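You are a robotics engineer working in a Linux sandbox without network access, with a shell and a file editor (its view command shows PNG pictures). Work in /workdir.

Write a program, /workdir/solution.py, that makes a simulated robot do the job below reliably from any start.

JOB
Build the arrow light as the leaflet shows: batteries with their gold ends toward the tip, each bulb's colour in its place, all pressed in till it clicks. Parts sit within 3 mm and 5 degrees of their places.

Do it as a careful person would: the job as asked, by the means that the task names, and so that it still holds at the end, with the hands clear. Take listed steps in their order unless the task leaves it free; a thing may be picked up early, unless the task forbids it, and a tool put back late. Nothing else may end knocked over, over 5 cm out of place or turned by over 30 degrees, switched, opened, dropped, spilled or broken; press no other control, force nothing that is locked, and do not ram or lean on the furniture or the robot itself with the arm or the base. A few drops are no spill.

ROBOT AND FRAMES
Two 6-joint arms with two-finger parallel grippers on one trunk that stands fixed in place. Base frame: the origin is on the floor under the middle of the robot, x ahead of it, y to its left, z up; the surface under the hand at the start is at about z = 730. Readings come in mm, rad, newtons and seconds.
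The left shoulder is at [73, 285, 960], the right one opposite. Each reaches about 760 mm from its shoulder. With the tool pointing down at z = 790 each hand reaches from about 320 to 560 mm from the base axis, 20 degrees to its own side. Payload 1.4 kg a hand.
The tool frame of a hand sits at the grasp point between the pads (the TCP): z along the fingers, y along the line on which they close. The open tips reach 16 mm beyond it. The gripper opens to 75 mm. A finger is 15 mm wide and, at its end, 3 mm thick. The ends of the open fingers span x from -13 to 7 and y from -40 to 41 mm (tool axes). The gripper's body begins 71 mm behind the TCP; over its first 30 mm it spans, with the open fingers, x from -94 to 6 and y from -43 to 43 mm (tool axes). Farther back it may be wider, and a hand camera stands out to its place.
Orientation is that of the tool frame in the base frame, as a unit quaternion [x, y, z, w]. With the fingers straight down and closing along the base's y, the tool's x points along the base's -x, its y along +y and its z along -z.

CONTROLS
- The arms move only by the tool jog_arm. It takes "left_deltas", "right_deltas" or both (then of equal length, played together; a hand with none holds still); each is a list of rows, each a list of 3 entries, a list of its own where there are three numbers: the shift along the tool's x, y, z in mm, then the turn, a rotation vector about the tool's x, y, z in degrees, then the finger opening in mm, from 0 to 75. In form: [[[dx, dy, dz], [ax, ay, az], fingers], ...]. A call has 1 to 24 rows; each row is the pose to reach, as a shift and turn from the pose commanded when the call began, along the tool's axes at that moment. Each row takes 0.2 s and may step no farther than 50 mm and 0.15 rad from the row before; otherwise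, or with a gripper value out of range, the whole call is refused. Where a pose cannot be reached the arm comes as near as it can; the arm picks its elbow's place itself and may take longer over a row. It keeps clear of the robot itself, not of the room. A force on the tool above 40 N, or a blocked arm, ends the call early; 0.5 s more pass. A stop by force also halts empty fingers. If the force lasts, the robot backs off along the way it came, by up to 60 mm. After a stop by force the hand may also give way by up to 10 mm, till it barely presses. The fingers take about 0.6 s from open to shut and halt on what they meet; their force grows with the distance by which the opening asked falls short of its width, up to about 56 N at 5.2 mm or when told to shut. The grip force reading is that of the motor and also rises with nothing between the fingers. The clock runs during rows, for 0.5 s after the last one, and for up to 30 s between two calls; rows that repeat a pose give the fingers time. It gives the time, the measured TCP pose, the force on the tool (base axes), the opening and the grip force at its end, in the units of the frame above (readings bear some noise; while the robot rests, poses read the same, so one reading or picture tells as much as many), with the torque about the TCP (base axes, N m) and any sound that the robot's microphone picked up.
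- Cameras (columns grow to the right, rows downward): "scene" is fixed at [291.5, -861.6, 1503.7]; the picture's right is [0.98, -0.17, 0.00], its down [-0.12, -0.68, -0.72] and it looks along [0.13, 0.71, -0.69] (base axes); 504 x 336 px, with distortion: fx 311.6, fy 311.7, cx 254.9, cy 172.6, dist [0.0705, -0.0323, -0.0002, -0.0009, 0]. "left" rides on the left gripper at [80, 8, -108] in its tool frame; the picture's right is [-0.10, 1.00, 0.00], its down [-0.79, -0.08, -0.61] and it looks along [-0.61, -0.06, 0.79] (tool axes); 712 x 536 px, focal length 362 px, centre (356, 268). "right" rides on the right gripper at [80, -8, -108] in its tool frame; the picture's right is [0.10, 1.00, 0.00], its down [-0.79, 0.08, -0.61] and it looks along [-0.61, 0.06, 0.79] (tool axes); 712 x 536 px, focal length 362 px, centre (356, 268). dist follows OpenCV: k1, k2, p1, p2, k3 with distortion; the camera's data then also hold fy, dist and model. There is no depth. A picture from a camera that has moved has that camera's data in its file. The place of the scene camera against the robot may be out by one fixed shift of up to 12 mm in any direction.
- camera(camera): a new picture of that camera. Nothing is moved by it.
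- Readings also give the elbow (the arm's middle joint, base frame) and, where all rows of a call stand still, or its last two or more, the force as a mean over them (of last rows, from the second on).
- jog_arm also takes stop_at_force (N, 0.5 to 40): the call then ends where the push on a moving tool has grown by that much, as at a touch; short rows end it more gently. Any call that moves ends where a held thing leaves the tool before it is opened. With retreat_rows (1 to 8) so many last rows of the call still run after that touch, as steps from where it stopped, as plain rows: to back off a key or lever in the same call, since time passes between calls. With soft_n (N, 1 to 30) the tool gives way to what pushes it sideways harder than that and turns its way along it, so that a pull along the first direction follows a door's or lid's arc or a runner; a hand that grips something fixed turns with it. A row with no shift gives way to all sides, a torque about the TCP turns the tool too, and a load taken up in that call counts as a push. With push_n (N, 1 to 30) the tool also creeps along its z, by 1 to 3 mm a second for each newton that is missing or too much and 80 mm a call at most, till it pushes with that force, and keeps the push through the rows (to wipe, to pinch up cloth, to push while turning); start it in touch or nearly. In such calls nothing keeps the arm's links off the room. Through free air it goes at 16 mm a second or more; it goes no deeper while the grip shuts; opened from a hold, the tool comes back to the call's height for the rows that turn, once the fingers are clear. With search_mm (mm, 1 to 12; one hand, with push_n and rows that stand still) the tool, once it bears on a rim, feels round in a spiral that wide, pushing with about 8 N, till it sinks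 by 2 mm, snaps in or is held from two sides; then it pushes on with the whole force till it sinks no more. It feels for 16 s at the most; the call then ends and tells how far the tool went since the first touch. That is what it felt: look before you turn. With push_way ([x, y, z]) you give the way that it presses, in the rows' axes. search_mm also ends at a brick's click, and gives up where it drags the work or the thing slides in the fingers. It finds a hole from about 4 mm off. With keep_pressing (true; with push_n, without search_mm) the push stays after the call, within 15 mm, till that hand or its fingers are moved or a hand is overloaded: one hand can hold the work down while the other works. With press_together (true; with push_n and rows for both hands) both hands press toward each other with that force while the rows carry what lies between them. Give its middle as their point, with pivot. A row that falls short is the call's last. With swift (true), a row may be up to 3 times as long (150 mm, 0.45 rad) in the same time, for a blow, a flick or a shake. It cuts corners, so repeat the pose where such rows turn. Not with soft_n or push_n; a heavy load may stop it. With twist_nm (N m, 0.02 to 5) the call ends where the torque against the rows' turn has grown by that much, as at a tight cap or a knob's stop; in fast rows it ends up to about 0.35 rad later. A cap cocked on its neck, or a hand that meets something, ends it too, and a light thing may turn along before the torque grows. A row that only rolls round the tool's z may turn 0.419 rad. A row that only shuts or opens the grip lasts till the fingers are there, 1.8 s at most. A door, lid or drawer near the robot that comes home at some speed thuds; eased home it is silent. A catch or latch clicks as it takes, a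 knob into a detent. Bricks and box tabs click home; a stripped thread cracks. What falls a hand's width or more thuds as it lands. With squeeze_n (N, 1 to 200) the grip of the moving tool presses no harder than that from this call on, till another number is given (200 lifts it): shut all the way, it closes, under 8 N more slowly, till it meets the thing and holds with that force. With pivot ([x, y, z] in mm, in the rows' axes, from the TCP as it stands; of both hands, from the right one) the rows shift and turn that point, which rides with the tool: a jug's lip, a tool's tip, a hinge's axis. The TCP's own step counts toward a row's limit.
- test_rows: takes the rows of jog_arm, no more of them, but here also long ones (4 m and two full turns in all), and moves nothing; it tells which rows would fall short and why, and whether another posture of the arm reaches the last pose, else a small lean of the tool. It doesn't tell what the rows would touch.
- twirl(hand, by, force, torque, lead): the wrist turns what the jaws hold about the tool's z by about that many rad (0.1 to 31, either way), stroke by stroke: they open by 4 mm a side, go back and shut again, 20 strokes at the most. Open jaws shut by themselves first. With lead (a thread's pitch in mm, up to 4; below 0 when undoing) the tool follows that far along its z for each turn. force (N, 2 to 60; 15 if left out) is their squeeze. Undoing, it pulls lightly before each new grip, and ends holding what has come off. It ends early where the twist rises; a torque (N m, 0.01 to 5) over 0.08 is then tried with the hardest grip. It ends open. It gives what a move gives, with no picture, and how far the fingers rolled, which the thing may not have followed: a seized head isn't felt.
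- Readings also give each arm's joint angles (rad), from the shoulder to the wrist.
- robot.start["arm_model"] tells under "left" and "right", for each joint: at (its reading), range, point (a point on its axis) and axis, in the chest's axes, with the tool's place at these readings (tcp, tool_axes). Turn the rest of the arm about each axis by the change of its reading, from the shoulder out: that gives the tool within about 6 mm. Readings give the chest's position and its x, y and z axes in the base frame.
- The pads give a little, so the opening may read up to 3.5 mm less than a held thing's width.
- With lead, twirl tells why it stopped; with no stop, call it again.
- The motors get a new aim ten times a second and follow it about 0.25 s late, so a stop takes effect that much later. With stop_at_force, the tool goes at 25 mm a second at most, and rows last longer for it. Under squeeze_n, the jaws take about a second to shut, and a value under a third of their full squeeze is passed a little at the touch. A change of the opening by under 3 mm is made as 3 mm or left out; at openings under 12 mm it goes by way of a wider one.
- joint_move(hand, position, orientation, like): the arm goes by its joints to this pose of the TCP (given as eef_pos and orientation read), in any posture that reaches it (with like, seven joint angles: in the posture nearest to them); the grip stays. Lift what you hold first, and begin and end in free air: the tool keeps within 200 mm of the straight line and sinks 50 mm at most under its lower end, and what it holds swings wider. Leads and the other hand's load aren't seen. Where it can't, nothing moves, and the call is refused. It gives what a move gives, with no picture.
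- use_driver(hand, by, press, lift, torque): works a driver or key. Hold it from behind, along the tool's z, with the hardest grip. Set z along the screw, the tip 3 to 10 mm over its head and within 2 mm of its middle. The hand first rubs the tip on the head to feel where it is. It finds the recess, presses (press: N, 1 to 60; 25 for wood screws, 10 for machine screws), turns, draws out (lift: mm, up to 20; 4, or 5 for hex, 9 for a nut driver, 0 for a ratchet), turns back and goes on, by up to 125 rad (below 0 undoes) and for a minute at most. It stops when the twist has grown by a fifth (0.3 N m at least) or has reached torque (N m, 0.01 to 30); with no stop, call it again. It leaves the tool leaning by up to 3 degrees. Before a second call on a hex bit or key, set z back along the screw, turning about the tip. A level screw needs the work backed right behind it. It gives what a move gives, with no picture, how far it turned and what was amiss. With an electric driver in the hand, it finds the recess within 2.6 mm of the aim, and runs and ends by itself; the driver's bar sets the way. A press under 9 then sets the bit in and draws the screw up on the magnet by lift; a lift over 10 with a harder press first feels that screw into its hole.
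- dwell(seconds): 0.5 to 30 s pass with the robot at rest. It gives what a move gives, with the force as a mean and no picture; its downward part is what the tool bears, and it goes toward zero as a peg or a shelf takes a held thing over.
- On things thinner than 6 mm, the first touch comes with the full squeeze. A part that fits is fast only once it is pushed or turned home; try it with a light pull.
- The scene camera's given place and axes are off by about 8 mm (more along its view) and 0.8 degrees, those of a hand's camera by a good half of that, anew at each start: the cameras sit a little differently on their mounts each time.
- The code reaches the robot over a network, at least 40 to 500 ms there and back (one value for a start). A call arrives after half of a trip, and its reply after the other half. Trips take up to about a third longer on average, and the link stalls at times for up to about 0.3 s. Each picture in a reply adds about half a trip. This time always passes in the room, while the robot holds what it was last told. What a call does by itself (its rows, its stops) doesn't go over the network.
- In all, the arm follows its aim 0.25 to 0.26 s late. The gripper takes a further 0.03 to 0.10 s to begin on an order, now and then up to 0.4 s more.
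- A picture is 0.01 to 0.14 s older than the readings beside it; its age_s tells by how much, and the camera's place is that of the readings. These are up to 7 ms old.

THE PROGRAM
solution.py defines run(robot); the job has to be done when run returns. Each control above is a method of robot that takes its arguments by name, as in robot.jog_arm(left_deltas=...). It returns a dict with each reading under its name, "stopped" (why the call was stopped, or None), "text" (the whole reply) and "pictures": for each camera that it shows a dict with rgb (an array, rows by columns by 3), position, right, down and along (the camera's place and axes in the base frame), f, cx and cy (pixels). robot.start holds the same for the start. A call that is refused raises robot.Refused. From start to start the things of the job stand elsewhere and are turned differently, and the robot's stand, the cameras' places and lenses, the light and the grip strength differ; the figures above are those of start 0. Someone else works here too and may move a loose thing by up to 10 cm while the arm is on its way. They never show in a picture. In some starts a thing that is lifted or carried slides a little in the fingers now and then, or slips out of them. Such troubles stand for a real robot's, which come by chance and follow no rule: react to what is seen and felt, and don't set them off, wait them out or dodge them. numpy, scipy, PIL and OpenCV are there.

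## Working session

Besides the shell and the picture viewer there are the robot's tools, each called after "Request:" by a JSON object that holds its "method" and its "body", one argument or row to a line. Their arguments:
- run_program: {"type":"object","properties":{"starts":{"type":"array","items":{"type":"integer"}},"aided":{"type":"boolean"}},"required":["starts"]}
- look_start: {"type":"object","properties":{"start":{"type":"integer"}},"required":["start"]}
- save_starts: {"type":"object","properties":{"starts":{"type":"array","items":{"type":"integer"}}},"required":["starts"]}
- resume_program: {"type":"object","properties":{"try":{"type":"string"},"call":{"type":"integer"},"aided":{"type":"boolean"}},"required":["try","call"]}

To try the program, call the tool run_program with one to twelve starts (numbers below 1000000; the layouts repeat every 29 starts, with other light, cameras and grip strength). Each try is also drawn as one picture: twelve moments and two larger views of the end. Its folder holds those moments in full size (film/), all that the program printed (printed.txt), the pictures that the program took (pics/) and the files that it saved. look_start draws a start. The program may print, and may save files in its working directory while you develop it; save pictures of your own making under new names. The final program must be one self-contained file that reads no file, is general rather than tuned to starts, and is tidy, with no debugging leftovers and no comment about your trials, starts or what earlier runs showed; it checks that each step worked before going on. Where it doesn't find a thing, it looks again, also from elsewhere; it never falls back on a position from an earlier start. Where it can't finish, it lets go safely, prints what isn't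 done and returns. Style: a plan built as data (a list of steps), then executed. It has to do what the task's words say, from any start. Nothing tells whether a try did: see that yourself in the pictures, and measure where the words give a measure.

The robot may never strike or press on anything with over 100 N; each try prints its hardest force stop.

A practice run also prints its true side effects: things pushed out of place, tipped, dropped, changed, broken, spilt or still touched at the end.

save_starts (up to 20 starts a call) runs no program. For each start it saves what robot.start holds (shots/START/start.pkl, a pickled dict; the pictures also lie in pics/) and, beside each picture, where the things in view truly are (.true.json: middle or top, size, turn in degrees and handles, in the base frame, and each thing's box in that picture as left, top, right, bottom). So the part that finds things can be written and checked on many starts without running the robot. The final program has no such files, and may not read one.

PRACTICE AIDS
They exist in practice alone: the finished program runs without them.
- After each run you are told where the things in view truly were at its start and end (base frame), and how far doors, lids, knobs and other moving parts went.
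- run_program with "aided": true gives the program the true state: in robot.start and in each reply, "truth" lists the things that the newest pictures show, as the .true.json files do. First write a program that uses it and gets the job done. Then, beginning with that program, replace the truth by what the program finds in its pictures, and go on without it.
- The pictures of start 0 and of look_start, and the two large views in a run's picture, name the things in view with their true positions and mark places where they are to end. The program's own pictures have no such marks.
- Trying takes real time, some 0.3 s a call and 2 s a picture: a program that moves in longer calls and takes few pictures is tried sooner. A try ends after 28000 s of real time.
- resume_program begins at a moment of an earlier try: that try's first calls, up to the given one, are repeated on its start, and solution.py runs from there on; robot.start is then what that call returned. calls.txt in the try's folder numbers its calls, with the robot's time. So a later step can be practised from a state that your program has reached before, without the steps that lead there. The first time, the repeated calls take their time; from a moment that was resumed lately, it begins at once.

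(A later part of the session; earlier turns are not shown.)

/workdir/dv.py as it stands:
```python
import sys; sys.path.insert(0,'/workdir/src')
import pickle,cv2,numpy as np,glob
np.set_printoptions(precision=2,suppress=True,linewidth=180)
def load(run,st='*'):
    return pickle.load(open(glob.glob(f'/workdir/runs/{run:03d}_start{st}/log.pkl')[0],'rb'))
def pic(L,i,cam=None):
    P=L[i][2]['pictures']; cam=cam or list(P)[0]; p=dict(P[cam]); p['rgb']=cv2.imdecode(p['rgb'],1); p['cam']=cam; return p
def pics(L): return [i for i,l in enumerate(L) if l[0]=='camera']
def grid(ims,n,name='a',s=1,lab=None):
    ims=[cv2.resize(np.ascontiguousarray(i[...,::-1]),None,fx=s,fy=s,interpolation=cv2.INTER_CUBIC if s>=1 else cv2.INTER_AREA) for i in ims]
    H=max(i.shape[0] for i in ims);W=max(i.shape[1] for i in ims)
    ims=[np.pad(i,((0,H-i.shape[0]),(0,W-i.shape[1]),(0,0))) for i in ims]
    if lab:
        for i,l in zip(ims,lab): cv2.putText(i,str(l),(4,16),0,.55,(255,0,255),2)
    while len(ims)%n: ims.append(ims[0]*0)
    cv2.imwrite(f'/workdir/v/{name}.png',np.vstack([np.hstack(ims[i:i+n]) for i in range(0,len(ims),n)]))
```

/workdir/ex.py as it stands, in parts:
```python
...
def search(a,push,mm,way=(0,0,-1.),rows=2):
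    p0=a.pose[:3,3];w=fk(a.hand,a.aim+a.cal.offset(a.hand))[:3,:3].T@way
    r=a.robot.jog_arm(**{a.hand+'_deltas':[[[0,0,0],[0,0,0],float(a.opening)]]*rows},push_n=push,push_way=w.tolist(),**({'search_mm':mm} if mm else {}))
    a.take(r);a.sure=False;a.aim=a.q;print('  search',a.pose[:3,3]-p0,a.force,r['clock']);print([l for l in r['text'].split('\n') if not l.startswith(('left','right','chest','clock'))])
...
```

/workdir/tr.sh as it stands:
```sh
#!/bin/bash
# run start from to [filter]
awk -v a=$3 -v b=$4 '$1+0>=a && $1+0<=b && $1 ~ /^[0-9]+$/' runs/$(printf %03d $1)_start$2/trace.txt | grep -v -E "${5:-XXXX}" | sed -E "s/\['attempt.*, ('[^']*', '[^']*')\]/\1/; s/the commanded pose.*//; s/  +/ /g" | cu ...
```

```bash
cd /workdir; cat an.py | head -60; cat t55.py; cat t11.py; ./tr.sh 36 56 130 175 | cut -c1-220 | head -50
```

```text
exec(open('solution.py').read())
import sys,glob,json
from dv import grid
def folder(run,st): return glob.glob(f'/workdir/runs/{run:03d}_start{st}')[0]
import functools
@functools.cache
def logs(run,st): return pickle.load(open(folder(run,st)+'/log.pkl','rb'))
def getview(run,st,d):
    f=picfile(run,st,d['n']);p=json.load(open(f[:-3]+'json'));p['rgb']=cv2.imread(f)[...,::-1]
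    v=View(p,d['white']);v.hand,v.q,v.camera,v.tool=d['hand'],d['q'],d['camera'],d['tool'];v.mask=finger_mask(v,d['mount'],d['width'],4);v.found={};v.d=d;return v
def viewat(run,st,n): return getview(run,st,[d for d in logs(run,st)[1] if d['n']==n][0])
def u8(v): return np.clip(v.im,0,255).astype(np.uint8)
def crop(v,X,half=28,size=300,*shapes):
    c=v.sees(X);s=size/2/(half*v.f/apply(inv(v.camera),X)[2]);M=np.array([[s,0,size/2-s*c[0]],[0,s,size/2-s*c[1]]])
    im=cv2.warpAffine(u8(v),M,(size,size),flags=cv2.INTER_CUBIC)
    for shape,T in shapes:
        for p in v.sees(apply(T,shape.samples(v,inv(v.camera)@T)[0])): cv2.circle(im,tuple(np.round(M@[*p,1]).astype(int).tolist()),1,(0,255,0),-1)
    return im
def over(v,*shapes):
    im=u8(v).copy()
    for shape,T in shapes:
        for p in v.sees(apply(T,shape.samples(v,inv(v.camera)@T)[0])): cv2.circle(im,tuple(np.round(p).astype(int).tolist()),1,(0,255,0),-1)
    return im
def calls(run,st,a,b,h):
    for n,name,k,r in logs(run,st)[0]:
        if a<=n<=b and h+'_eef_pos' in r: print(n,name,len(k.get(h+'_deltas',[])),r['clock'],ft(pose(Rot.from_quat(r[h+'_orientation']).as_matrix(),r[h+'_eef_pos'])),'F',r[h+'_ft_force'],'w',r[h+'_gripper_width'],r['stopped'] or '',r.get('heard') or '')
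def state(run,st,i): return restore(folder(run,st)+f'/c{i}.pkl',None)
def picfile(run,st,n):
    F=sorted((f for f in glob.glob(folder(run,st)+'/pics/*.png') if '/000_' not in f),key=lambda f:int(f.split('/')[-1].split('_')[0]));N=[l[0] for l in logs(run,st)[0] if l[1]=='camera']
    return F[N.index(n)+max(0,len(F)-len(N))]
def load(run,st,i):
    d = named(); d['robot'] = None
    class U(pickle.Unpickler):
        def persistent_load(s, k): return d[k]
    j=U(open(folder(run,st)+f'/c{i}.pkl', 'rb')).load()[1]
    for p in j.loose: p.snags=[]
    return j
exec(open('an.py').read())
import time
from multiprocessing import Pool
def dense(kind):
    if kind=='battery': return lathe([(7,z) for z in np.linspace(-25,25,14)],16)
    if kind=='plaque': return box_faces((-52,-14,-7),(52,14,7),4)
    if kind=='knob': return lathe([(10.5,z) for z in np.linspace(-10,10,6)],16)
    return lathe(GLOBE+[(5.6,z) for z in (-18,-23,-28,-32)],16)
def sample(a):
    run,st,i,seed=a
    rng=np.random.default_rng(seed); j=load(run,st,i); j.loose=[]; step=PLAN[i]; kind=step.kind; g=Ground(j.furniture()); D=dense(kind)
    while True:
        at=(j.case@step.seat)[:3,3]+rng.normal(0,22,3)
        P=pose(rz(rng.uniform(0,360)),(at[0],at[1],0))@LYING[kind]
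        if kind=='knob' and rng.random()<.6: P=P@pose(ry(90))
        X=apply(P,D); up=(g.heights(X)[0]-X[:,2]).max(); P=raised(P,up)
        if TABLE+5<up<TABLE+(14.5 if kind=='battery' else 39): break
    P=nudge(P,[0,0,0,0,0,0]); P[:3,3]+=np.r_[rng.normal(0,1.2,2),-rng.uniform(0,3.5 if up>TABLE+12 else 1.5)]
    t=time.time(); arm=j.arms[FITTINGS[kind].hands[0]]; gr=j.any_grasp(arm,Part(kind,P))
    return kind,bool(gr),gr.cost if gr else 0,time.time()-t,(inv(j.case)@P)[:3,3].round(),round(heading((inv(j.case)@P)[:2,2]))
if __name__=='__main__':
  for steps in eval(sys.argv[1]):
    jobs=[(run,st,i,k*100+st+i) for k in range(int(sys.argv[2])) for run,st in ((36,31),(36,34),(36,51)) for i in steps]
    R=Pool(2).map(sample,jobs,1)
    print(steps,np.mean([r[1] for r in R]).round(2),len(R),'time',np.mean([r[3] for r in R]).round(1),np.max([r[3] for r in R]).round(1),[(r[4].tolist(),r[5]) for r in R if not r[1]][:8],flush=True)
exec(open('mk.py').read())
from truth import things
import time
from multiprocessing import Pool
class R:
    class Refused(Exception): pass
def mock(s):
    r=R();r.start=pickle.load(open(f'shots/{s}/start.pkl','rb'));j=Job(r);rng=np.random.default_rng(s)
    for t in things(s):
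        n=t['name'];T=pose(rz(t.get('yaw',0)),t['centre'])
        if 'light case' in n: j.cal.place('case',raised(T,TABLE-T[2,3]))
        elif 'face board' in n: j.face_board=raised(T,TABLE-T[2,3])
        elif 'board' in n: j.cal.place('board',raised(T,TABLE-T[2,3]))
        elif 'teal' in n: j.loose.append(Part('face',raised(T,-9),500))
        elif 'plaq' in n: j.loose.append(Part('plaque',T,50))
        elif 'knob' in n: j.loose.append(Part('knob',T,50))
        elif 'batt' in n: j.loose.append(Part('battery',pose(rz(rng.uniform(0,360))@ry(90),T[:3,3]),50))
        elif 'push-in' in n:
            P=pose(np.eye(3) if T[2,3]>758 else rz(rng.uniform(0,360))@ry(75),T[:3,3]);j.loose.append(Part(n.split()[0],nudge(P,[0,0,0,0,0,9]),50));j.loose[-1].flat=True
    return j
def f3(C): return f'({C[0,3]:.0f},{C[1,3]:.0f},{heading(C[:2,0]):.0f})'
class V: found={'case'}
def job(s):
    t0=time.process_time();j=mock(s);out=f'{s} n{len(j.loose)} t{time.process_time()-t0:.0f} {f3(j.case)}'
    j.find_case=lambda:None;j.look=lambda:V
    for a in j.arms.values(): a.travel=lambda T:None
    def close_on(part,g): j.held=Held(part,g.hold,inv(g.tool)@part.T);j.log.append(j.arm.hand[0])
    j.close_on=close_on;j.log=[]
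    def bring(tool): j.log.append(f3(tool@j.held.G))
    j.bring=bring;j.put_down=lambda t:setattr(j,'held',None)
    try: j.place_case()
    except Failed as e: out+=' FAIL '+str(e)
    out+=' '+' '.join(j.log)+f' awk {j.awkwardness(j.case[None])[0]:.0f} t{time.process_time()-t0:.0f}'
    return out,j.case
if __name__=='__main__':
    cv2.setNumThreads(1);O=[]
    for o in Pool(2).imap(job,range(29)): print(o[0],flush=True);O.append(o[1])
    pickle.dump(O,open('work.pkl','wb'))
 130 279 look r ['case'] (354.4,-57.0,47.9) err[-0.6 0. 0. ] dyaw-0.1
 130 279 shows True err[-0.4 -0.3 -6. ]
 131 281 reach [ 0.8 1. -0.2] F1.9
 133 284 height_over 0.9 F[-0.3 -0.6 4.9]
 134 286 # heard: snap
 136 289 press_home clicked True
 139 292 look r ['case'] (354.3,-57.3,47.9) err[-0.7 -0.3 0. ] dyaw-0.1
 139 292 shows True err[-0.5 -0.6 0. ]
 139 292 ======== 3 face cpu 46
 146 307 look l [] 
 146 307 inspect face [516.6 355.2 751.7] ax[-0.03, -1.0, -0.01] flat=False s357 err[0.6 1.1 0.7] dyaw0.0
 146 307 neighbour_in_the_way face [516.6 355.2 751.7] ax[-0.03, -1.0, -0.01] flat=False s357
 146 307 FAILED no way to take the face 'new:2449', 'neighbour_in_the_way:2099'
 146 307 recover held False width 39.4
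 149 313 look l ['board', 'case'] (354.9,-57.8,48.0) err[-0.1 -0.8 0. ] dyaw0.0
 152 318 look l [] 
 152 318 inspect face [516.2 356. 752.1] ax[-0.03, -1.0, -0.01] flat=False s365 err[0.2 1.9 1.1] dyaw0.4
 152 318 neighbour_in_the_way face [516.2 356. 752.1] ax[-0.03, -1.0, -0.01] flat=False s365
 152 318 FAILED no way to take the face 'new:2449', 'neighbour_in_the_way:2099'
 152 318 recover held False width 39.4
 155 324 look l ['board', 'case'] (355.0,-57.9,48.0) err[-0. -0.9 0. ] dyaw0.0
 158 329 look l [] 
 158 329 inspect face [516.3 355.5 752. ] ax[-0.03, -1.0, -0.01] flat=False s369 err[0.3 1.4 1. ] dyaw0.3
 158 329 neighbour_in_the_way face [516.3 355.5 752. ] ax[-0.03, -1.0, -0.01] flat=False s369
 158 329 FAILED no way to take the face 'new:2449', 'neighbour_in_the_way:2099'
 158 329 recover held False width 39.4
 161 335 look l ['board', 'case'] (354.9,-57.9,48.0) err[-0.1 -0.9 0. ] dyaw0.0
 164 340 look l [] 
 164 340 inspect face [516.3 355.4 752.1] ax[-0.03, -1.0, -0.01] flat=False s364 err[0.3 1.4 1.1] dyaw0.2
 164 340 neighbour_in_the_way face [516.3 355.4 752.1] ax[-0.03, -1.0, -0.01] flat=False s364
 164 340 FAILED no way to take the face 'new:2449', 'neighbour_in_the_way:2099'
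 164 340 recover held False width 39.4
 167 346 look l ['board', 'case'] (354.9,-57.9,48.0) err[-0.1 -0.9 0. ] dyaw0.0
 170 351 look l [] 
 170 351 inspect face [516.4 355.3 752.2] ax[-0.03, -1.0, -0.01] flat=False s363 err[0.3 1.2 1.2] dyaw0.3
 170 351 neighbour_in_the_way face [516.4 355.3 752.2] ax[-0.03, -1.0, -0.01] flat=False s363
 170 351 FAILED no way to take the face 'new:2449', 'neighbour_in_the_way:2099'
 170 351 recover held False width 39.4
 173 358 look l ['board', 'case'] (355.0,-57.9,48.0) err[-0. -0.9 0. ] dyaw0.0
```

```bash
cd /workdir; cat t57.py; cat t58.py; cat t59.py; cat t56.py
```

```text
exec(open('an.py').read())
from multiprocessing import Pool
import re
kind=sys.argv[1]; kinds={'bulb':COLOUR_CHANNEL}.get(kind,[kind])
def variantfit(view,kind,G,sx,sz,anchor=None):
    swing = 8 if kind in GLOBES or kind == 'knob' else 2
    T,share,hits,_=fit([(view, view.camera)], SHAPES[kind], G, outer_spread(G, [swing, .8 if kind in GLOBES else 3, swing], [sx, .7, sz]),(10, 8, 6, 5, 4, 3, 2, 2))
    return T if share>.45 and hits>20 else G
V={'now':(1.5,1.5,1.5,1.5),'fixx':(1.5,1.5,.03,1.5),'z.5/fixx':(1.5,.4,.03,1.5),'.5.5/fixx':(.5,.5,.03,1.5),'.25/fixx':(.25,.25,.03,1.5),'prior x':(.03,1.5,.03,1.5),'.2':(1.5,1.5,.15,1.5)}
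def one(a):
    run,st=a;out=[];G=None;L=logs(run,st)[1]
    for i,d in enumerate(L):
        if not d['held'] or d['held'][0] not in kinds: G=None; continue
        k=d['held'][0]; first=G is None
        if first: G={n:d['held'][1] for n in V};cnt=0
        if d['width']>30: continue
        v=getview(run,st,d); w=v.from_tool(d['mount'],d['width']); cnt+=1
        for n,(a1,a2,b1,b2) in V.items(): G[n]=variantfit(w,k,G[n],*((a1,a2) if first else (b1,b2)))
        if 'case' in d['found'] and d['truth'] and np.linalg.norm((v.tool[:3,3]-d['things']['case'][:3,3])[:2])<140:
            ct=[t for t in d['truth'] if 'light case' in t['name']]; 
            if not ct: continue
            C=d['things']['case']; ce=apply(C,(0,0,24))-ct[0]['centre']
            c=[t for t in d['truth'] if KEY[k] in t['name']]
            if not c: continue
            row=[]
            for n in V:
                X=apply(v.tool@G[n],(0,0,-9*(k in GLOBES))); t=min(c,key=lambda t:np.linalg.norm(X-t['centre'])); e=X-t['centre']-ce
                row.append((e@unit(v.tool[:3,0]*[1,1,0]),e[2]))
            if np.abs(row).max()<9: out.append((run,st,d['n'],cnt,row))
    return out
if __name__=='__main__':
    A=[(int(f[5:8]),int(f.split('start')[1])) for f in sorted(glob.glob('runs/03[346]_start*'))][::int(sys.argv[2])]
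    R=sum(Pool(2).map(one,A,1),[]); pickle.dump(R,open('t57.pkl','wb'))
    E=np.array([r[4] for r in R]);c=np.array([r[3] for r in R])
    np.set_printoptions(precision=2)
    for i,n in enumerate(V):
        print(f'{n:10s}',*[f'| {m.sum()} mean {E[m,i].mean(0)} sd {E[m,i].std(0)} >1.5: {(np.abs(E[m,i,0])>1.5).mean():.2f}' for m in (c==2,c==3,c>3)])
import re,glob,numpy as np,collections
S=collections.defaultdict(list)
for f in sorted(glob.glob('runs/03[346]_start*/trace.txt')):
    step=None;n=0
    for l in open(f).read().split('\n')+['======== 99 end cpu']:
        if '========' in l:
            if n: S[kind].append((n,f[5:-10],step))
            n=0;step=l.split('======== ')[1].split(' cpu')[0];kind=step.split()[1] if 'bulb' not in step else 'bulb'
        if ' miss ' in l: n+=1
for k,v in S.items(): print(k,np.bincount([a[0] for a in v])[1:],sorted(v)[-5:])
import re,sys,glob,numpy as np
num=r'-?\d+\.?\d*(?:e-?\d+)?'
np.set_printoptions(precision=1,suppress=True,linewidth=150)
def show(run,st,word):
    step=None;cur=[]
    for l in open(f'runs/{run:03d}_start{st}/trace.txt'):
        if '========' in l: step=l.split('======== ')[1].split(' cpu')[0]
        if not step or not step.split(' ',1)[1].startswith(word): continue
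        if 'FAILED' in l or 'close_on r' in l or 'close_on l' in l: print('  ',l[:60].strip(), l.split('tool')[-1][:50].strip() if 'close_on' in l else '')
        if ' look ' in l and 'err' in l:
            yaw=float(re.search(r'\((.*?)\)',l).group(1).split(',')[2]); ce=np.array(re.findall(num,l.split('err[')[1].split(']')[0]),float)
        if ' feel ' in l:
            fe=np.array(re.findall(num,l.split('err[')[1].split(']')[0]),float) if 'err[' in l else np.full(3,np.nan)
            G=np.array(re.findall(num,l.split('[')[1].split(']')[0]),float); dy=l.split('dyaw')[-1].strip() if 'dyaw' in l else ''
        if re.search(r' lower h',l): h=float(re.search(r'lower h('+num+')',l).group(1)); se='S' if 'True' in l else ''
        if ' miss ' in l:
            m=np.array(re.findall(num,l.split('miss ')[1]),float); a=np.radians(yaw); R=np.array([[np.cos(a),np.sin(a)],[-np.sin(a),np.cos(a)]])
            print(l.split()[0],'miss',np.r_[R@m[:2],m[2]],'felt',h,'turn',np.r_[R@m[3:5],m[5]],'err',np.r_[R@(fe-ce)[:2],fe[2]],dy,'G',G[[0,2]],se)
a=sys.argv[1:]
for i in range(0,len(a),3): print(a[i:i+3]); show(int(a[i]),int(a[i+1]),a[i+2])
exec(open('t55.py').read().split("if __name__")[0])
base=list(SPARE_HOLDS['battery'])
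def variant(k):
    H=list(base)
    if k==1: H+=[Hold((0,0,u),None,14,19,pads(12,13.5)+pads(13.5,x=3),either_way(12),either_way(8,16),8+abs(u)/5) for u in either_way(5,10,15,20)]
    if k==2: H+=[Hold((0,0,u),None,14,19,pads(13.5)+pads(13.5,x=3),either_way(12),either_way(12),8+abs(u)/5) for u in either_way(4,8,12,16,20)]
    SPARE_HOLDS['battery']=H
def go(a):
    variant(a[0]); return sample(a[1])
if __name__=='__main__':
  j=load(36,55,1);j.loose=[]
  for k in (0,1,2):
    variant(k)
    for p,ax in (([287.2,68,748.7],[-.57,-.82,.09]),([287.1,67.7,748.8],[-.56,-.82,.11])):
        g=j.any_grasp(j.arms['right'],Part('battery',pose(onto(UP,unit(ax)),p))); print(g and (ft(g.tool),g.hold[:4],g.cost))
    jobs=[(k,(run,st,i,s*100+st+i)) for s in range(8) for run,st in ((36,31),(36,34),(36,51)) for i in (1,2)]
    R=Pool(2).map(go,jobs,1)
    print(k,np.mean([r[1] for r in R]).round(2),len(R),'time',np.mean([r[3] for r in R]).round(1),np.max([r[3] for r in R]).round(1),[(r[4].tolist(),r[5]) for r in R if not r[1]][:12],flush=True)
```

```bash
cd /workdir; cat src/see.py
```

```text
# ---------------------------------------------------------------- finding the large things

LARGE = {  # shape, height of its underside, outline, height and colours of that outline
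    'case': (case_shape(), TABLE, ARROW, CASE_RIM, ('dim', 'dark')),
    'face': (SHAPES['face'], TABLE + 21, ARROW, FACE_RIM, ('teal',)),
    'board': (board_shape(), TABLE, oblong((0, 0), 145, 110), BOARD_TOP, ('wood',))}
CLOSED = closed_shape()
GRID = np.stack(np.meshgrid(np.arange(110, 860, 5.), np.arange(-860, 860, 5.), indexing='ij'), -1)


def table_colour(pictures):
    """The commonest plain, light colour in the upper part of the pictures."""
    px = np.vstack([p['rgb'][:300:6, ::6].reshape(-1, 3) for p in pictures]).astype(float) + 1
    px = px[(px[:, 2] > .97 * px[:, 0]) & (px[:, 2] < 1.35 * px[:, 0]) & (px[:, 2] < 1.3 * px[:, 1])]
    return np.median(px[px[:, 1] > .6 * np.percentile(px[:, 1], 80)], axis=0)


def from_above(view, image, z):
    """The image laid on the level z over GRID; zero where it shows nothing."""
    X = apply(inv(view.camera), np.dstack([GRID, np.full(GRID.shape[:2], z)]))
    px = np.where((X[..., 2:] > 60) & (X[..., 2:] < 750), view.pixels(X), -9).astype(np.float32)
    return cv2.remap((image * view.mask).astype(np.float32), px[..., 0], px[..., 1], cv2.INTER_LINEAR)


def bare_table(views):
    """Over GRID: how far it is to the nearest place that the views do not show as bare table."""
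    votes = sum(from_above(view, view.colour('table') - .4, TABLE) for view in views)
    bare = cv2.morphologyEx((votes > 0).astype(np.uint8), cv2.MORPH_CLOSE, np.ones((3, 3), np.uint8))
    return 5 * cv2.distanceTransform(np.pad(bare, 1), cv2.DIST_L2, 5)[1:-1, 1:-1]


def outline_matches(view, outline, z, colour):
    """The turns and places at which the outline best covers that colour."""
    same, other = from_above(view, view.colour(colour), z), from_above(view, ~view.colour(colour), z)
    if same.sum() < 300:
        return []
    i, j = np.nonzero(cv2.blur(same, (15, 15)) > min(.3, cv2.blur(same, (15, 15)).max() / 2))
    crop = np.s_[max(i.min() - 20, 0):i.max() + 20, max(j.min() - 20, 0):j.max() + 20]
    found = []
    for yaw in range(0, 360, 6):
        inside = np.zeros((81, 81), np.float32)
        corners = outline @ rz(yaw)[:2, :2].T / 5 + 40
        cv2.fillPoly(inside, [np.round(corners[:, ::-1] * 16).astype(np.int32)], 1, shift=4)
        around = cv2.dilate(inside, np.ones((9, 9), np.uint8)) - inside
        score = sum(cv2.filter2D(image[crop], -1, kernel / inside.sum(), borderType=cv2.BORDER_CONSTANT)
                    for image, kernel in ((same, inside - 1.5 * around), (other, -.4 * inside)))
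        found.append((score.max(), yaw, GRID[crop][np.unravel_index(score.argmax(), score.shape)]))
    best = []
    for score, yaw, at in sorted(found, key=lambda f: -f[0]):
        if score > .2 and all(abs((yaw - b[0] + 180) % 360 - 180) > 25 for b in best):
            best.append((yaw, at))
    return best[:3]


def coarse(view, colour):
    """The view with nothing but that colour's patches, their holes filled."""
    patches = cv2.morphologyEx(view.colour(colour).astype(np.uint8), cv2.MORPH_CLOSE, np.ones((5, 5), np.uint8))
    cv2.drawContours(patches, cv2.findContours(patches, cv2.RETR_EXTERNAL, cv2.CHAIN_APPROX_SIMPLE)[0], -1, 1, -1)
    plain = copy.copy(view)
    plain.im = cv2.GaussianBlur(np.dstack([patches * np.float32(170)] * 3), (0, 0), 1.5)
    plain.mask = cv2.erode(view.mask.astype(np.uint8), np.ones((13, 13), np.uint8)) > 0
    return plain


def shifted_guesses(view, shape, T):
    """The few places within 16 mm of T at which the view best bears out the thing's edges."""
    P, normal, signed, channel = shape.samples(view, inv(view.camera) @ T)
    if len(P) < 20:
        return []
    guesses, scores = pose(p=combinations(range(-16, 17, 4), range(-16, 17, 4), [0]).T) @ T, []
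    reach = max(3, round(2.4 * view.f / view.distance(T[:3, 3])))
    for guess in guesses:
        strength = view.edges(view.sees(apply(guess, P)), normal, signed, channel, reach)[1]
        scores.append(np.minimum(strength / 14, 1).sum())
    return guesses[np.argsort(scores)[-3:]]


def settle(view, shape, T, doubt, enough=.85):
    """Fits a large thing near T, also from shifted guesses if it does not fit well at once."""
    def attempt(guess):
        return fit([(view, view.camera)], shape, guess, doubt, (8, 6, 5, 4, 3, 3, 2, 2))

    best = attempt(T)
    if best[1] < enough:
        best = max([best] + [attempt(guess) for guess in shifted_guesses(view, shape, T)], key=lambda f: f[1])
    for shift in 3.5 * np.vstack([np.eye(3), -np.eye(3)]):
        if .25 < best[1] < enough:
            best = max(best, attempt(nudge(best[0], np.r_[0, 0, 0, shift])), key=lambda f: f[1])
    return best


def outline_fits(view, large, z, doubt):
    """Fits of a large thing at about the height z, wherever its outline matches; doubt gives the doubt about a guess."""
    shape, _, outline, height, colours = large
    for colour in colours:
        for yaw, at in outline_matches(view, outline, z + .7 * height, colour):
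            T = pose(rz(yaw), [*at, z])
            for seen, model, reaches in ((coarse(view, colour), Slab(outline, height), (30, 30, 20, 20, 12, 8, 5, 5)),
                                         (view, shape, (14, 14, 10, 10))):
                yield settle(view, shape, fit([(seen, view.camera)], model, T, doubt(T), reaches)[0], doubt(T))


class Sight:
    """Keeps the calibration and the places of the large things up to date from the hands' pictures."""

    def __init__(self):
        self.cal, self.white, self.large, self.closed = Calibration(), {}, dict(LARGE), False

    def close(self, closed):
        """Notes whether the case has the face on."""
        self.closed, self.large['case'] = closed, (CLOSED, TABLE, ARROW, CASE_RIM + FACE_RIM, ('teal',)) if closed else LARGE['case']

    def learn_fingers(self, hand, shots):
        """Finds the camera's place on the hand from where it sees the fingertips."""
        pictures = [shot[0] for shot in shots]
        self.white[hand] = table_colour(pictures)
        view = View(dict(pictures[0], rgb=np.percentile([p['rgb'] for p in pictures], 80, axis=0)), self.white[hand])
        fingers = finger_shape(np.median([shot[2] for shot in shots]))
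        fits = [fit([(view, np.eye(4))], fingers, inv(nudge(MOUNT[hand], np.r_[0, 0, 0, x, y, 0])), spread(.2, 6),
                    (10, 10, 7, 5, 3, 3, 2, 2)) for x, y in itertools.product((-5, 0, 5), repeat=2)]
        T, share, _, told = max(fits, key=lambda f: f[2])
        if share > .7:
            self.cal.learn(lambda x: inv(self.cal.mount(hand, x)), hand, None, T, told)
        return share > .7

    def view(self, hand, shot):
        picture, q, width = shot
        self.cal.travel(hand, q)
        view = View(picture, self.white[hand])
        view.hand, view.q, view.found = hand, q, {}
        view.mask = finger_mask(view, self.cal.mount(hand), width, 4)
        self.aim(view)
        return view

    def aim(self, view):
        view.camera = self.cal.camera(view.hand, view.q)
        view.tool = view.camera @ inv(self.cal.mount(view.hand))

    def accept(self, view, name, found, least=70):
        T, share, hits, told = found
        if share < .68 or hits < least:
            return False
        model, seen = self.cal.sighting(view.hand, view.q, name), inv(view.camera) @ T
        if name not in self.cal.height or not self.cal.learn(model, view.hand, name, seen, told, 30):
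            if hits < 130:
                return False
            before = copy.deepcopy(self.cal.__dict__)
            self.cal.place(name, pose(T[:3, :3], [*T[:2, 3], self.large[name][1]]))
            if not self.cal.learn(model, view.hand, name, seen, told, 30):
                self.cal.__dict__ = before
                return False
        view.found[name] = seen
        self.aim(view)
        return True

    def track(self, view, name, least=70):
        """Follows a large thing by at least so many edge samples; where it is not, searches the view for it."""
        shape, z = self.large[name][:2]
        if name in self.cal.height:
            T = self.cal.thing(name)
            if len(shape.samples(view, inv(view.camera) @ T)[0]) < 1.3 * least:
                return False
            if self.accept(view, name, settle(view, shape, T, self.cal.doubt(view.hand, view.q, T, 2, 4)), least):
                return True
        fits = outline_fits(view, self.large[name], z, lambda T: self.cal.doubt(view.hand, view.q, T, 10, 30))
        return any(self.accept(view, name, found) for found in fits)

    def survey(self, hand, shots, names):
        """Learns from a round of pictures; gives them as views."""
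        self.learn_fingers(hand, shots)
        views = [self.view(hand, shot) for shot in shots]
        for _ in range(2):
            for view in views:
                self.cal.travel(hand, view.q)
                self.aim(view)
                for name in names:
                    self.track(view, name)
        return views
```

```bash
cd /workdir; cat > t60.py <<'E'
import re,sys,glob,numpy as np,collections
num=r'-?\d+\.?\d*(?:e-?\d+)?'
np.set_printoptions(precision=1,suppress=True,linewidth=150)
F={'battery':(8,25),'face':(8,100),'knob':(9.5,0),'plaque':(7,35),'bulb':(14,0)}
res=collections.defaultdict(lambda:collections.Counter())
for f in sorted(glob.glob('runs/03[346]_start*/trace.txt')):
    H=[]
    for l in open(f):
        if '========' in l: step=l.split('======== ')[1].split(' cpu')[0];kind=step.split()[1] if 'bulb' not in step else 'bulb';H=[]
        if 'close_on' in l: H=[]
        if ' feel ' in l: fe=np.array(re.findall(num,l.split('err[')[1].split(']')[0]),float) if 'err[' in l else np.full(3,np.nan)
        if re.search(r' lower h',l): h=float(re.search(r'lower h('+num+')',l).group(1))
        if ' miss ' in l:
            m=np.array(re.findall(num,l.split('miss ')[1]),float); depth,span=F[kind]; tilt=np.hypot(*m[3:5]); aside=np.hypot(*m[:2])
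            height=(h+m[2])/2+.8*span*np.radians(tilt); true=m[2]-fe[2]
            if np.isfinite(true):
                isin=true<.4*depth
                for name,fl in (('now',0),('max',max(H,default=0)),('med',np.median(H) if H else 0),('min',min(H,default=0))):
                    acc=height-np.clip(fl-depth,0,4)<.6*depth and aside<6 and tilt<12
                    res[kind,name][('in' if isin else 'out')+('+' if acc else '-')]+=1
                    if name in('max','med') and acc and not height<.6*depth: print(f,l.split()[0],kind,name,'h',round(height,1),'true',round(true,1),np.array(H))
            H.append(height)
for k,v in res.items(): print(k,sorted(v.items()))
E
python3 t60.py
```

```text
runs/033_start1/trace.txt 147 battery max h 6.0 true 0.0 [ 9.2  9.1  9.2  8.8 10.6]
runs/033_start13/trace.txt 253 plaque max h 4.2 true 1.1 [8.9 9.5]
runs/033_start13/trace.txt 253 plaque med h 4.2 true 1.1 [8.9 9.5]
runs/033_start20/trace.txt 273 battery max h 5.7 true 0.0 [ 6.1  6.3  8.5 10.   9.9]
runs/034_start10/trace.txt 114 battery max h 6.3 true 4.0 [12.6]
runs/034_start10/trace.txt 114 battery med h 6.3 true 4.0 [12.6]
runs/034_start16/trace.txt 191 battery max h 5.1 true 1.0 [9.1]
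runs/034_start16/trace.txt 191 battery med h 5.1 true 1.0 [9.1]
runs/034_start7/trace.txt 192 battery max h 6.1 true 0.0 [ 5.2 12.8 13. ]
runs/034_start7/trace.txt 192 battery med h 6.1 true 0.0 [ 5.2 12.8 13. ]
runs/034_start7/trace.txt 194 battery max h 7.4 true 0.0 [ 5.2 12.8 13.   6.1]
runs/034_start7/trace.txt 261 face max h 5.0 true -0.1 [10.]
runs/034_start7/trace.txt 261 face med h 5.0 true -0.1 [10.]
runs/036_start38/trace.txt 270 plaque max h 5.3 true 1.1 [10.  10.8]
runs/036_start38/trace.txt 270 plaque med h 5.3 true 1.1 [10.  10.8]
runs/036_start51/trace.txt 163 battery max h 5.1 true -0.1 [9.1]
runs/036_start51/trace.txt 163 battery med h 5.1 true -0.1 [9.1]
runs/036_start51/trace.txt 173 battery max h 5.2 true 0.0 [ 9.1  5.1 13.4  9.2]
runs/036_start51/trace.txt 173 battery med h 5.2 true 0.0 [ 9.1  5.1 13.4  9.2]
runs/036_start51/trace.txt 257 face max h 7.2 true 6.1 [10.7]
runs/036_start51/trace.txt 257 face med h 7.2 true 6.1 [10.7]
runs/036_start53/trace.txt 337 plaque max h 7.8 true 2.0 [13.9]
runs/036_start53/trace.txt 337 plaque med h 7.8 true 2.0 [13.9]
runs/036_start53/trace.txt 339 plaque max h 7.7 true 2.0 [13.9  7.8]
runs/036_start53/trace.txt 339 plaque med h 7.7 true 2.0 [13.9  7.8]
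('battery', 'now') [('in+', 68), ('in-', 31), ('out+', 6), ('out-', 102)]
('battery', 'max') [('in+', 75), ('in-', 24), ('out+', 7), ('out-', 101)]
('battery', 'med') [('in+', 72), ('in-', 27), ('out+', 7), ('out-', 101)]
('battery', 'min') [('in+', 70), ('in-', 29), ('out+', 7), ('out-', 101)]
('face', 'now') [('in+', 33), ('in-', 1), ('out-', 109)]
('face', 'max') [('in+', 34), ('out+', 1), ('out-', 108)]
('face', 'med') [('in+', 34), ('out+', 1), ('out-', 108)]
('face', 'min') [('in+', 34), ('out+', 1), ('out-', 108)]
('knob', 'now') [('in+', 33), ('in-', 1), ('out-', 46)]
('knob', 'max') [('in+', 33), ('in-', 1), ('out-', 46)]
('knob', 'med') [('in+', 33), ('in-', 1), ('out-', 46)]
('knob', 'min') [('in+', 33), ('in-', 1), ('out-', 46)]
('plaque', 'now') [('in+', 32), ('in-', 4), ('out-', 95)]
('plaque', 'max') [('in+', 36), ('out-', 95)]
('plaque', 'med') [('in+', 36), ('out-', 95)]
('plaque', 'min') [('in+', 35), ('in-', 1), ('out-', 95)]
('bulb', 'now') [('in+', 287), ('in-', 5), ('out+', 2), ('out-', 138)]
('bulb', 'max') [('in+', 287), ('in-', 5), ('out+', 2), ('out-', 138)]
('bulb', 'med') [('in+', 287), ('in-', 5), ('out+', 2), ('out-', 138)]
('bulb', 'min') [('in+', 287), ('in-', 5), ('out+', 2), ('out-', 138)]
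```

```bash
cd /workdir; cat >> t60.py <<'E'
print()
for f in sorted(glob.glob('runs/03[346]_start*/trace.txt')):
    for l in open(f):
        if '========' in l: step=l.split('======== ')[1].split(' cpu')[0];kind=step.split()[1] if 'bulb' not in step else 'bulb'
        if ' feel ' in l: fe=np.array(re.findall(num,l.split('err[')[1].split(']')[0]),float) if 'err[' in l else np.full(3,np.nan)
        if re.search(r' lower h',l): h=float(re.search(r'lower h('+num+')',l).group(1)); Fz=l.split('F[')[1].split(']')[0].split()[-1]
        if ' miss ' in l and kind=='battery':
            m=np.array(re.findall(num,l.split('miss ')[1]),float); depth,span=F[kind]; tilt=np.hypot(*m[3:5]); aside=np.hypot(*m[:2])
            height=(h+m[2])/2+.8*span*np.radians(tilt); true=m[2]-fe[2]
            if (true<3.2)!=(height<4.8): print(f[5:-10],l.split()[0],'true',round(true,1),'felt',h,'seen',m[2],'tilt',round(tilt,1),'height',round(height,1),'F',Fz,'err',fe)
E
python3 t60.py | tail -38
```

```text
033_start1 147 true 0.0 felt 2.8 seen 3.1 tilt 8.7 height 6.0 F 3.2 err [-3.   4.1  3.1]
033_start17 92 true 8.0 felt 5.1 seen 4.1 tilt 0.5 height 4.8 F 2.4 err [-2.   2.  -3.9]
033_start17 260 true 0.0 felt 1.7 seen 2.4 tilt 8.2 height 4.9 F 4. err [-2.8  2.   2.4]
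033_start19 91 true 3.0 felt 5.0 seen 4.7 tilt 4.4 height 6.4 F 5.5 err [-0.7  1.1  1.7]
033_start20 148 true 2.0 felt 3.8 seen 3.4 tilt 9.5 height 6.9 F 6.1 err [-1.6  4.1  1.4]
033_start20 161 true 6.0 felt -1.5 seen 1.4 tilt 0.6 height 0.2 F 0.7 err [ 0.4  1.4 -4.6]
033_start20 273 true 0.0 felt 3.2 seen 4.9 tilt 4.9 height 5.7 F 2.9 err [0.7 1.9 4.9]
033_start21 110 true 5.0 felt 5.5 seen 3.8 tilt 0.0 height 4.6 F 4.7 err [ 2.8 -0.3 -1.2]
033_start21 234 true 3.0 felt 1.7 seen 1.4 tilt 15.5 height 7.0 F -1.2 err [-0.   0.1 -1.6]
033_start23 123 true 3.0 felt 6.2 seen 5.2 tilt 2.5 height 6.6 F 7.2 err [-1.4  0.1  2.2]
033_start23 125 true 3.0 felt 6.9 seen 5.6 tilt 3.4 height 7.5 F 6.7 err [-0.5 -0.4  2.6]
033_start23 127 true 3.0 felt 7.6 seen 5.6 tilt 3.6 height 7.8 F 7.8 err [-1.3 -1.   2.6]
033_start23 129 true 3.0 felt 7.5 seen 5.5 tilt 3.8 height 7.8 F 7.4 err [-1.9 -1.2  2.5]
033_start6 158 true 1.0 felt 1.8 seen 3.5 tilt 8.2 height 5.5 F 1.7 err [-3.9  4.3  2.5]
034_start10 128 true 4.0 felt 4.8 seen 4.4 tilt 0.3 height 4.7 F 4. err [-4.1  1.4  0.4]
034_start11 108 true 4.0 felt 1.4 seen 0.5 tilt 0.7 height 1.2 F 1. err [ 0.8  1.2 -3.5]
034_start16 118 true 0.0 felt 2.3 seen 1.5 tilt 17.9 height 8.2 F 0.7 err [-3.9  2.3  1.5]
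034_start16 191 true 1.0 felt 2.2 seen 3.2 tilt 6.7 height 5.1 F 1.8 err [-3.5  2.7  2.2]
034_start7 182 true 0.0 felt 0.6 seen 2.6 tilt 10.2 height 5.2 F 5.2 err [-2.7 -3.3  2.6]
034_start7 192 true 0.0 felt 3.9 seen 5.2 tilt 4.4 height 6.1 F 3.3 err [-2.5 -4.4  5.2]
034_start7 194 true 0.0 felt 6.0 seen 6.1 tilt 3.9 height 7.4 F 3.5 err [-2.9 -4.9  6.1]
034_start9 168 true 1.0 felt 5.4 seen -1.2 tilt 17.5 height 8.2 F 3.7 err [-2.1  1.9 -2.2]
034_start9 174 true 2.1 felt -1.8 seen 1.7 tilt 19.8 height 6.9 F 1.4 err [-3.2  2.  -0.4]
034_start9 207 true -0.1 felt 1.6 seen 3.3 tilt 7.0 height 4.9 F 2.6 err [-4.4  2.   3.4]
036_start31 96 true -0.1 felt 3.6 seen 3.6 tilt 3.4 height 4.8 F 1.8 err [3.2 0.2 3.7]
036_start31 99 true 0.0 felt 4.0 seen 3.5 tilt 3.4 height 5.0 F 3.9 err [2.5 0.  3.5]
036_start31 101 true 3.0 felt 8.1 seen 6.0 tilt 4.1 height 8.5 F 6.8 err [1.3 1.  3. ]
036_start31 103 true 3.0 felt 8.4 seen 6.0 tilt 3.9 height 8.6 F 7.2 err [1.4 1.1 3. ]
036_start31 107 true 1.9 felt 5.9 seen 4.5 tilt 4.1 height 6.6 F 0.8 err [0.9 0.7 2.6]
036_start31 117 true 2.0 felt 2.4 seen 3.6 tilt 14.9 height 8.2 F 0.1 err [-0.9  2.1  1.6]
036_start31 151 true -0.1 felt 2.3 seen -0.4 tilt 11.9 height 5.1 F 5.2 err [ 1.3  1.1 -0.3]
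036_start39 184 true 4.9 felt 4.9 seen 3.7 tilt 0.5 height 4.5 F 4.9 err [-5.3  0.2 -1.2]
036_start51 163 true -0.1 felt 1.3 seen 3.7 tilt 7.5 height 5.1 F 2. err [-4.6 -2.5  3.8]
036_start51 173 true 0.0 felt 1.5 seen 3.4 tilt 8.0 height 5.2 F 3. err [-4.5 -2.2  3.4]
036_start55 106 true -0.1 felt 4.2 seen 2.6 tilt 9.2 height 6.6 F 2.2 err [1.1 0.6 2.7]
036_start55 115 true 3.0 felt 6.2 seen 1.8 tilt 15.0 height 9.2 F -0.2 err [-0.5  0.9 -1.2]
036_start55 126 true 1.0 felt -1.3 seen 2.1 tilt 16.1 height 6.0 F -0.2 err [-0.3  1.   1.1]
```

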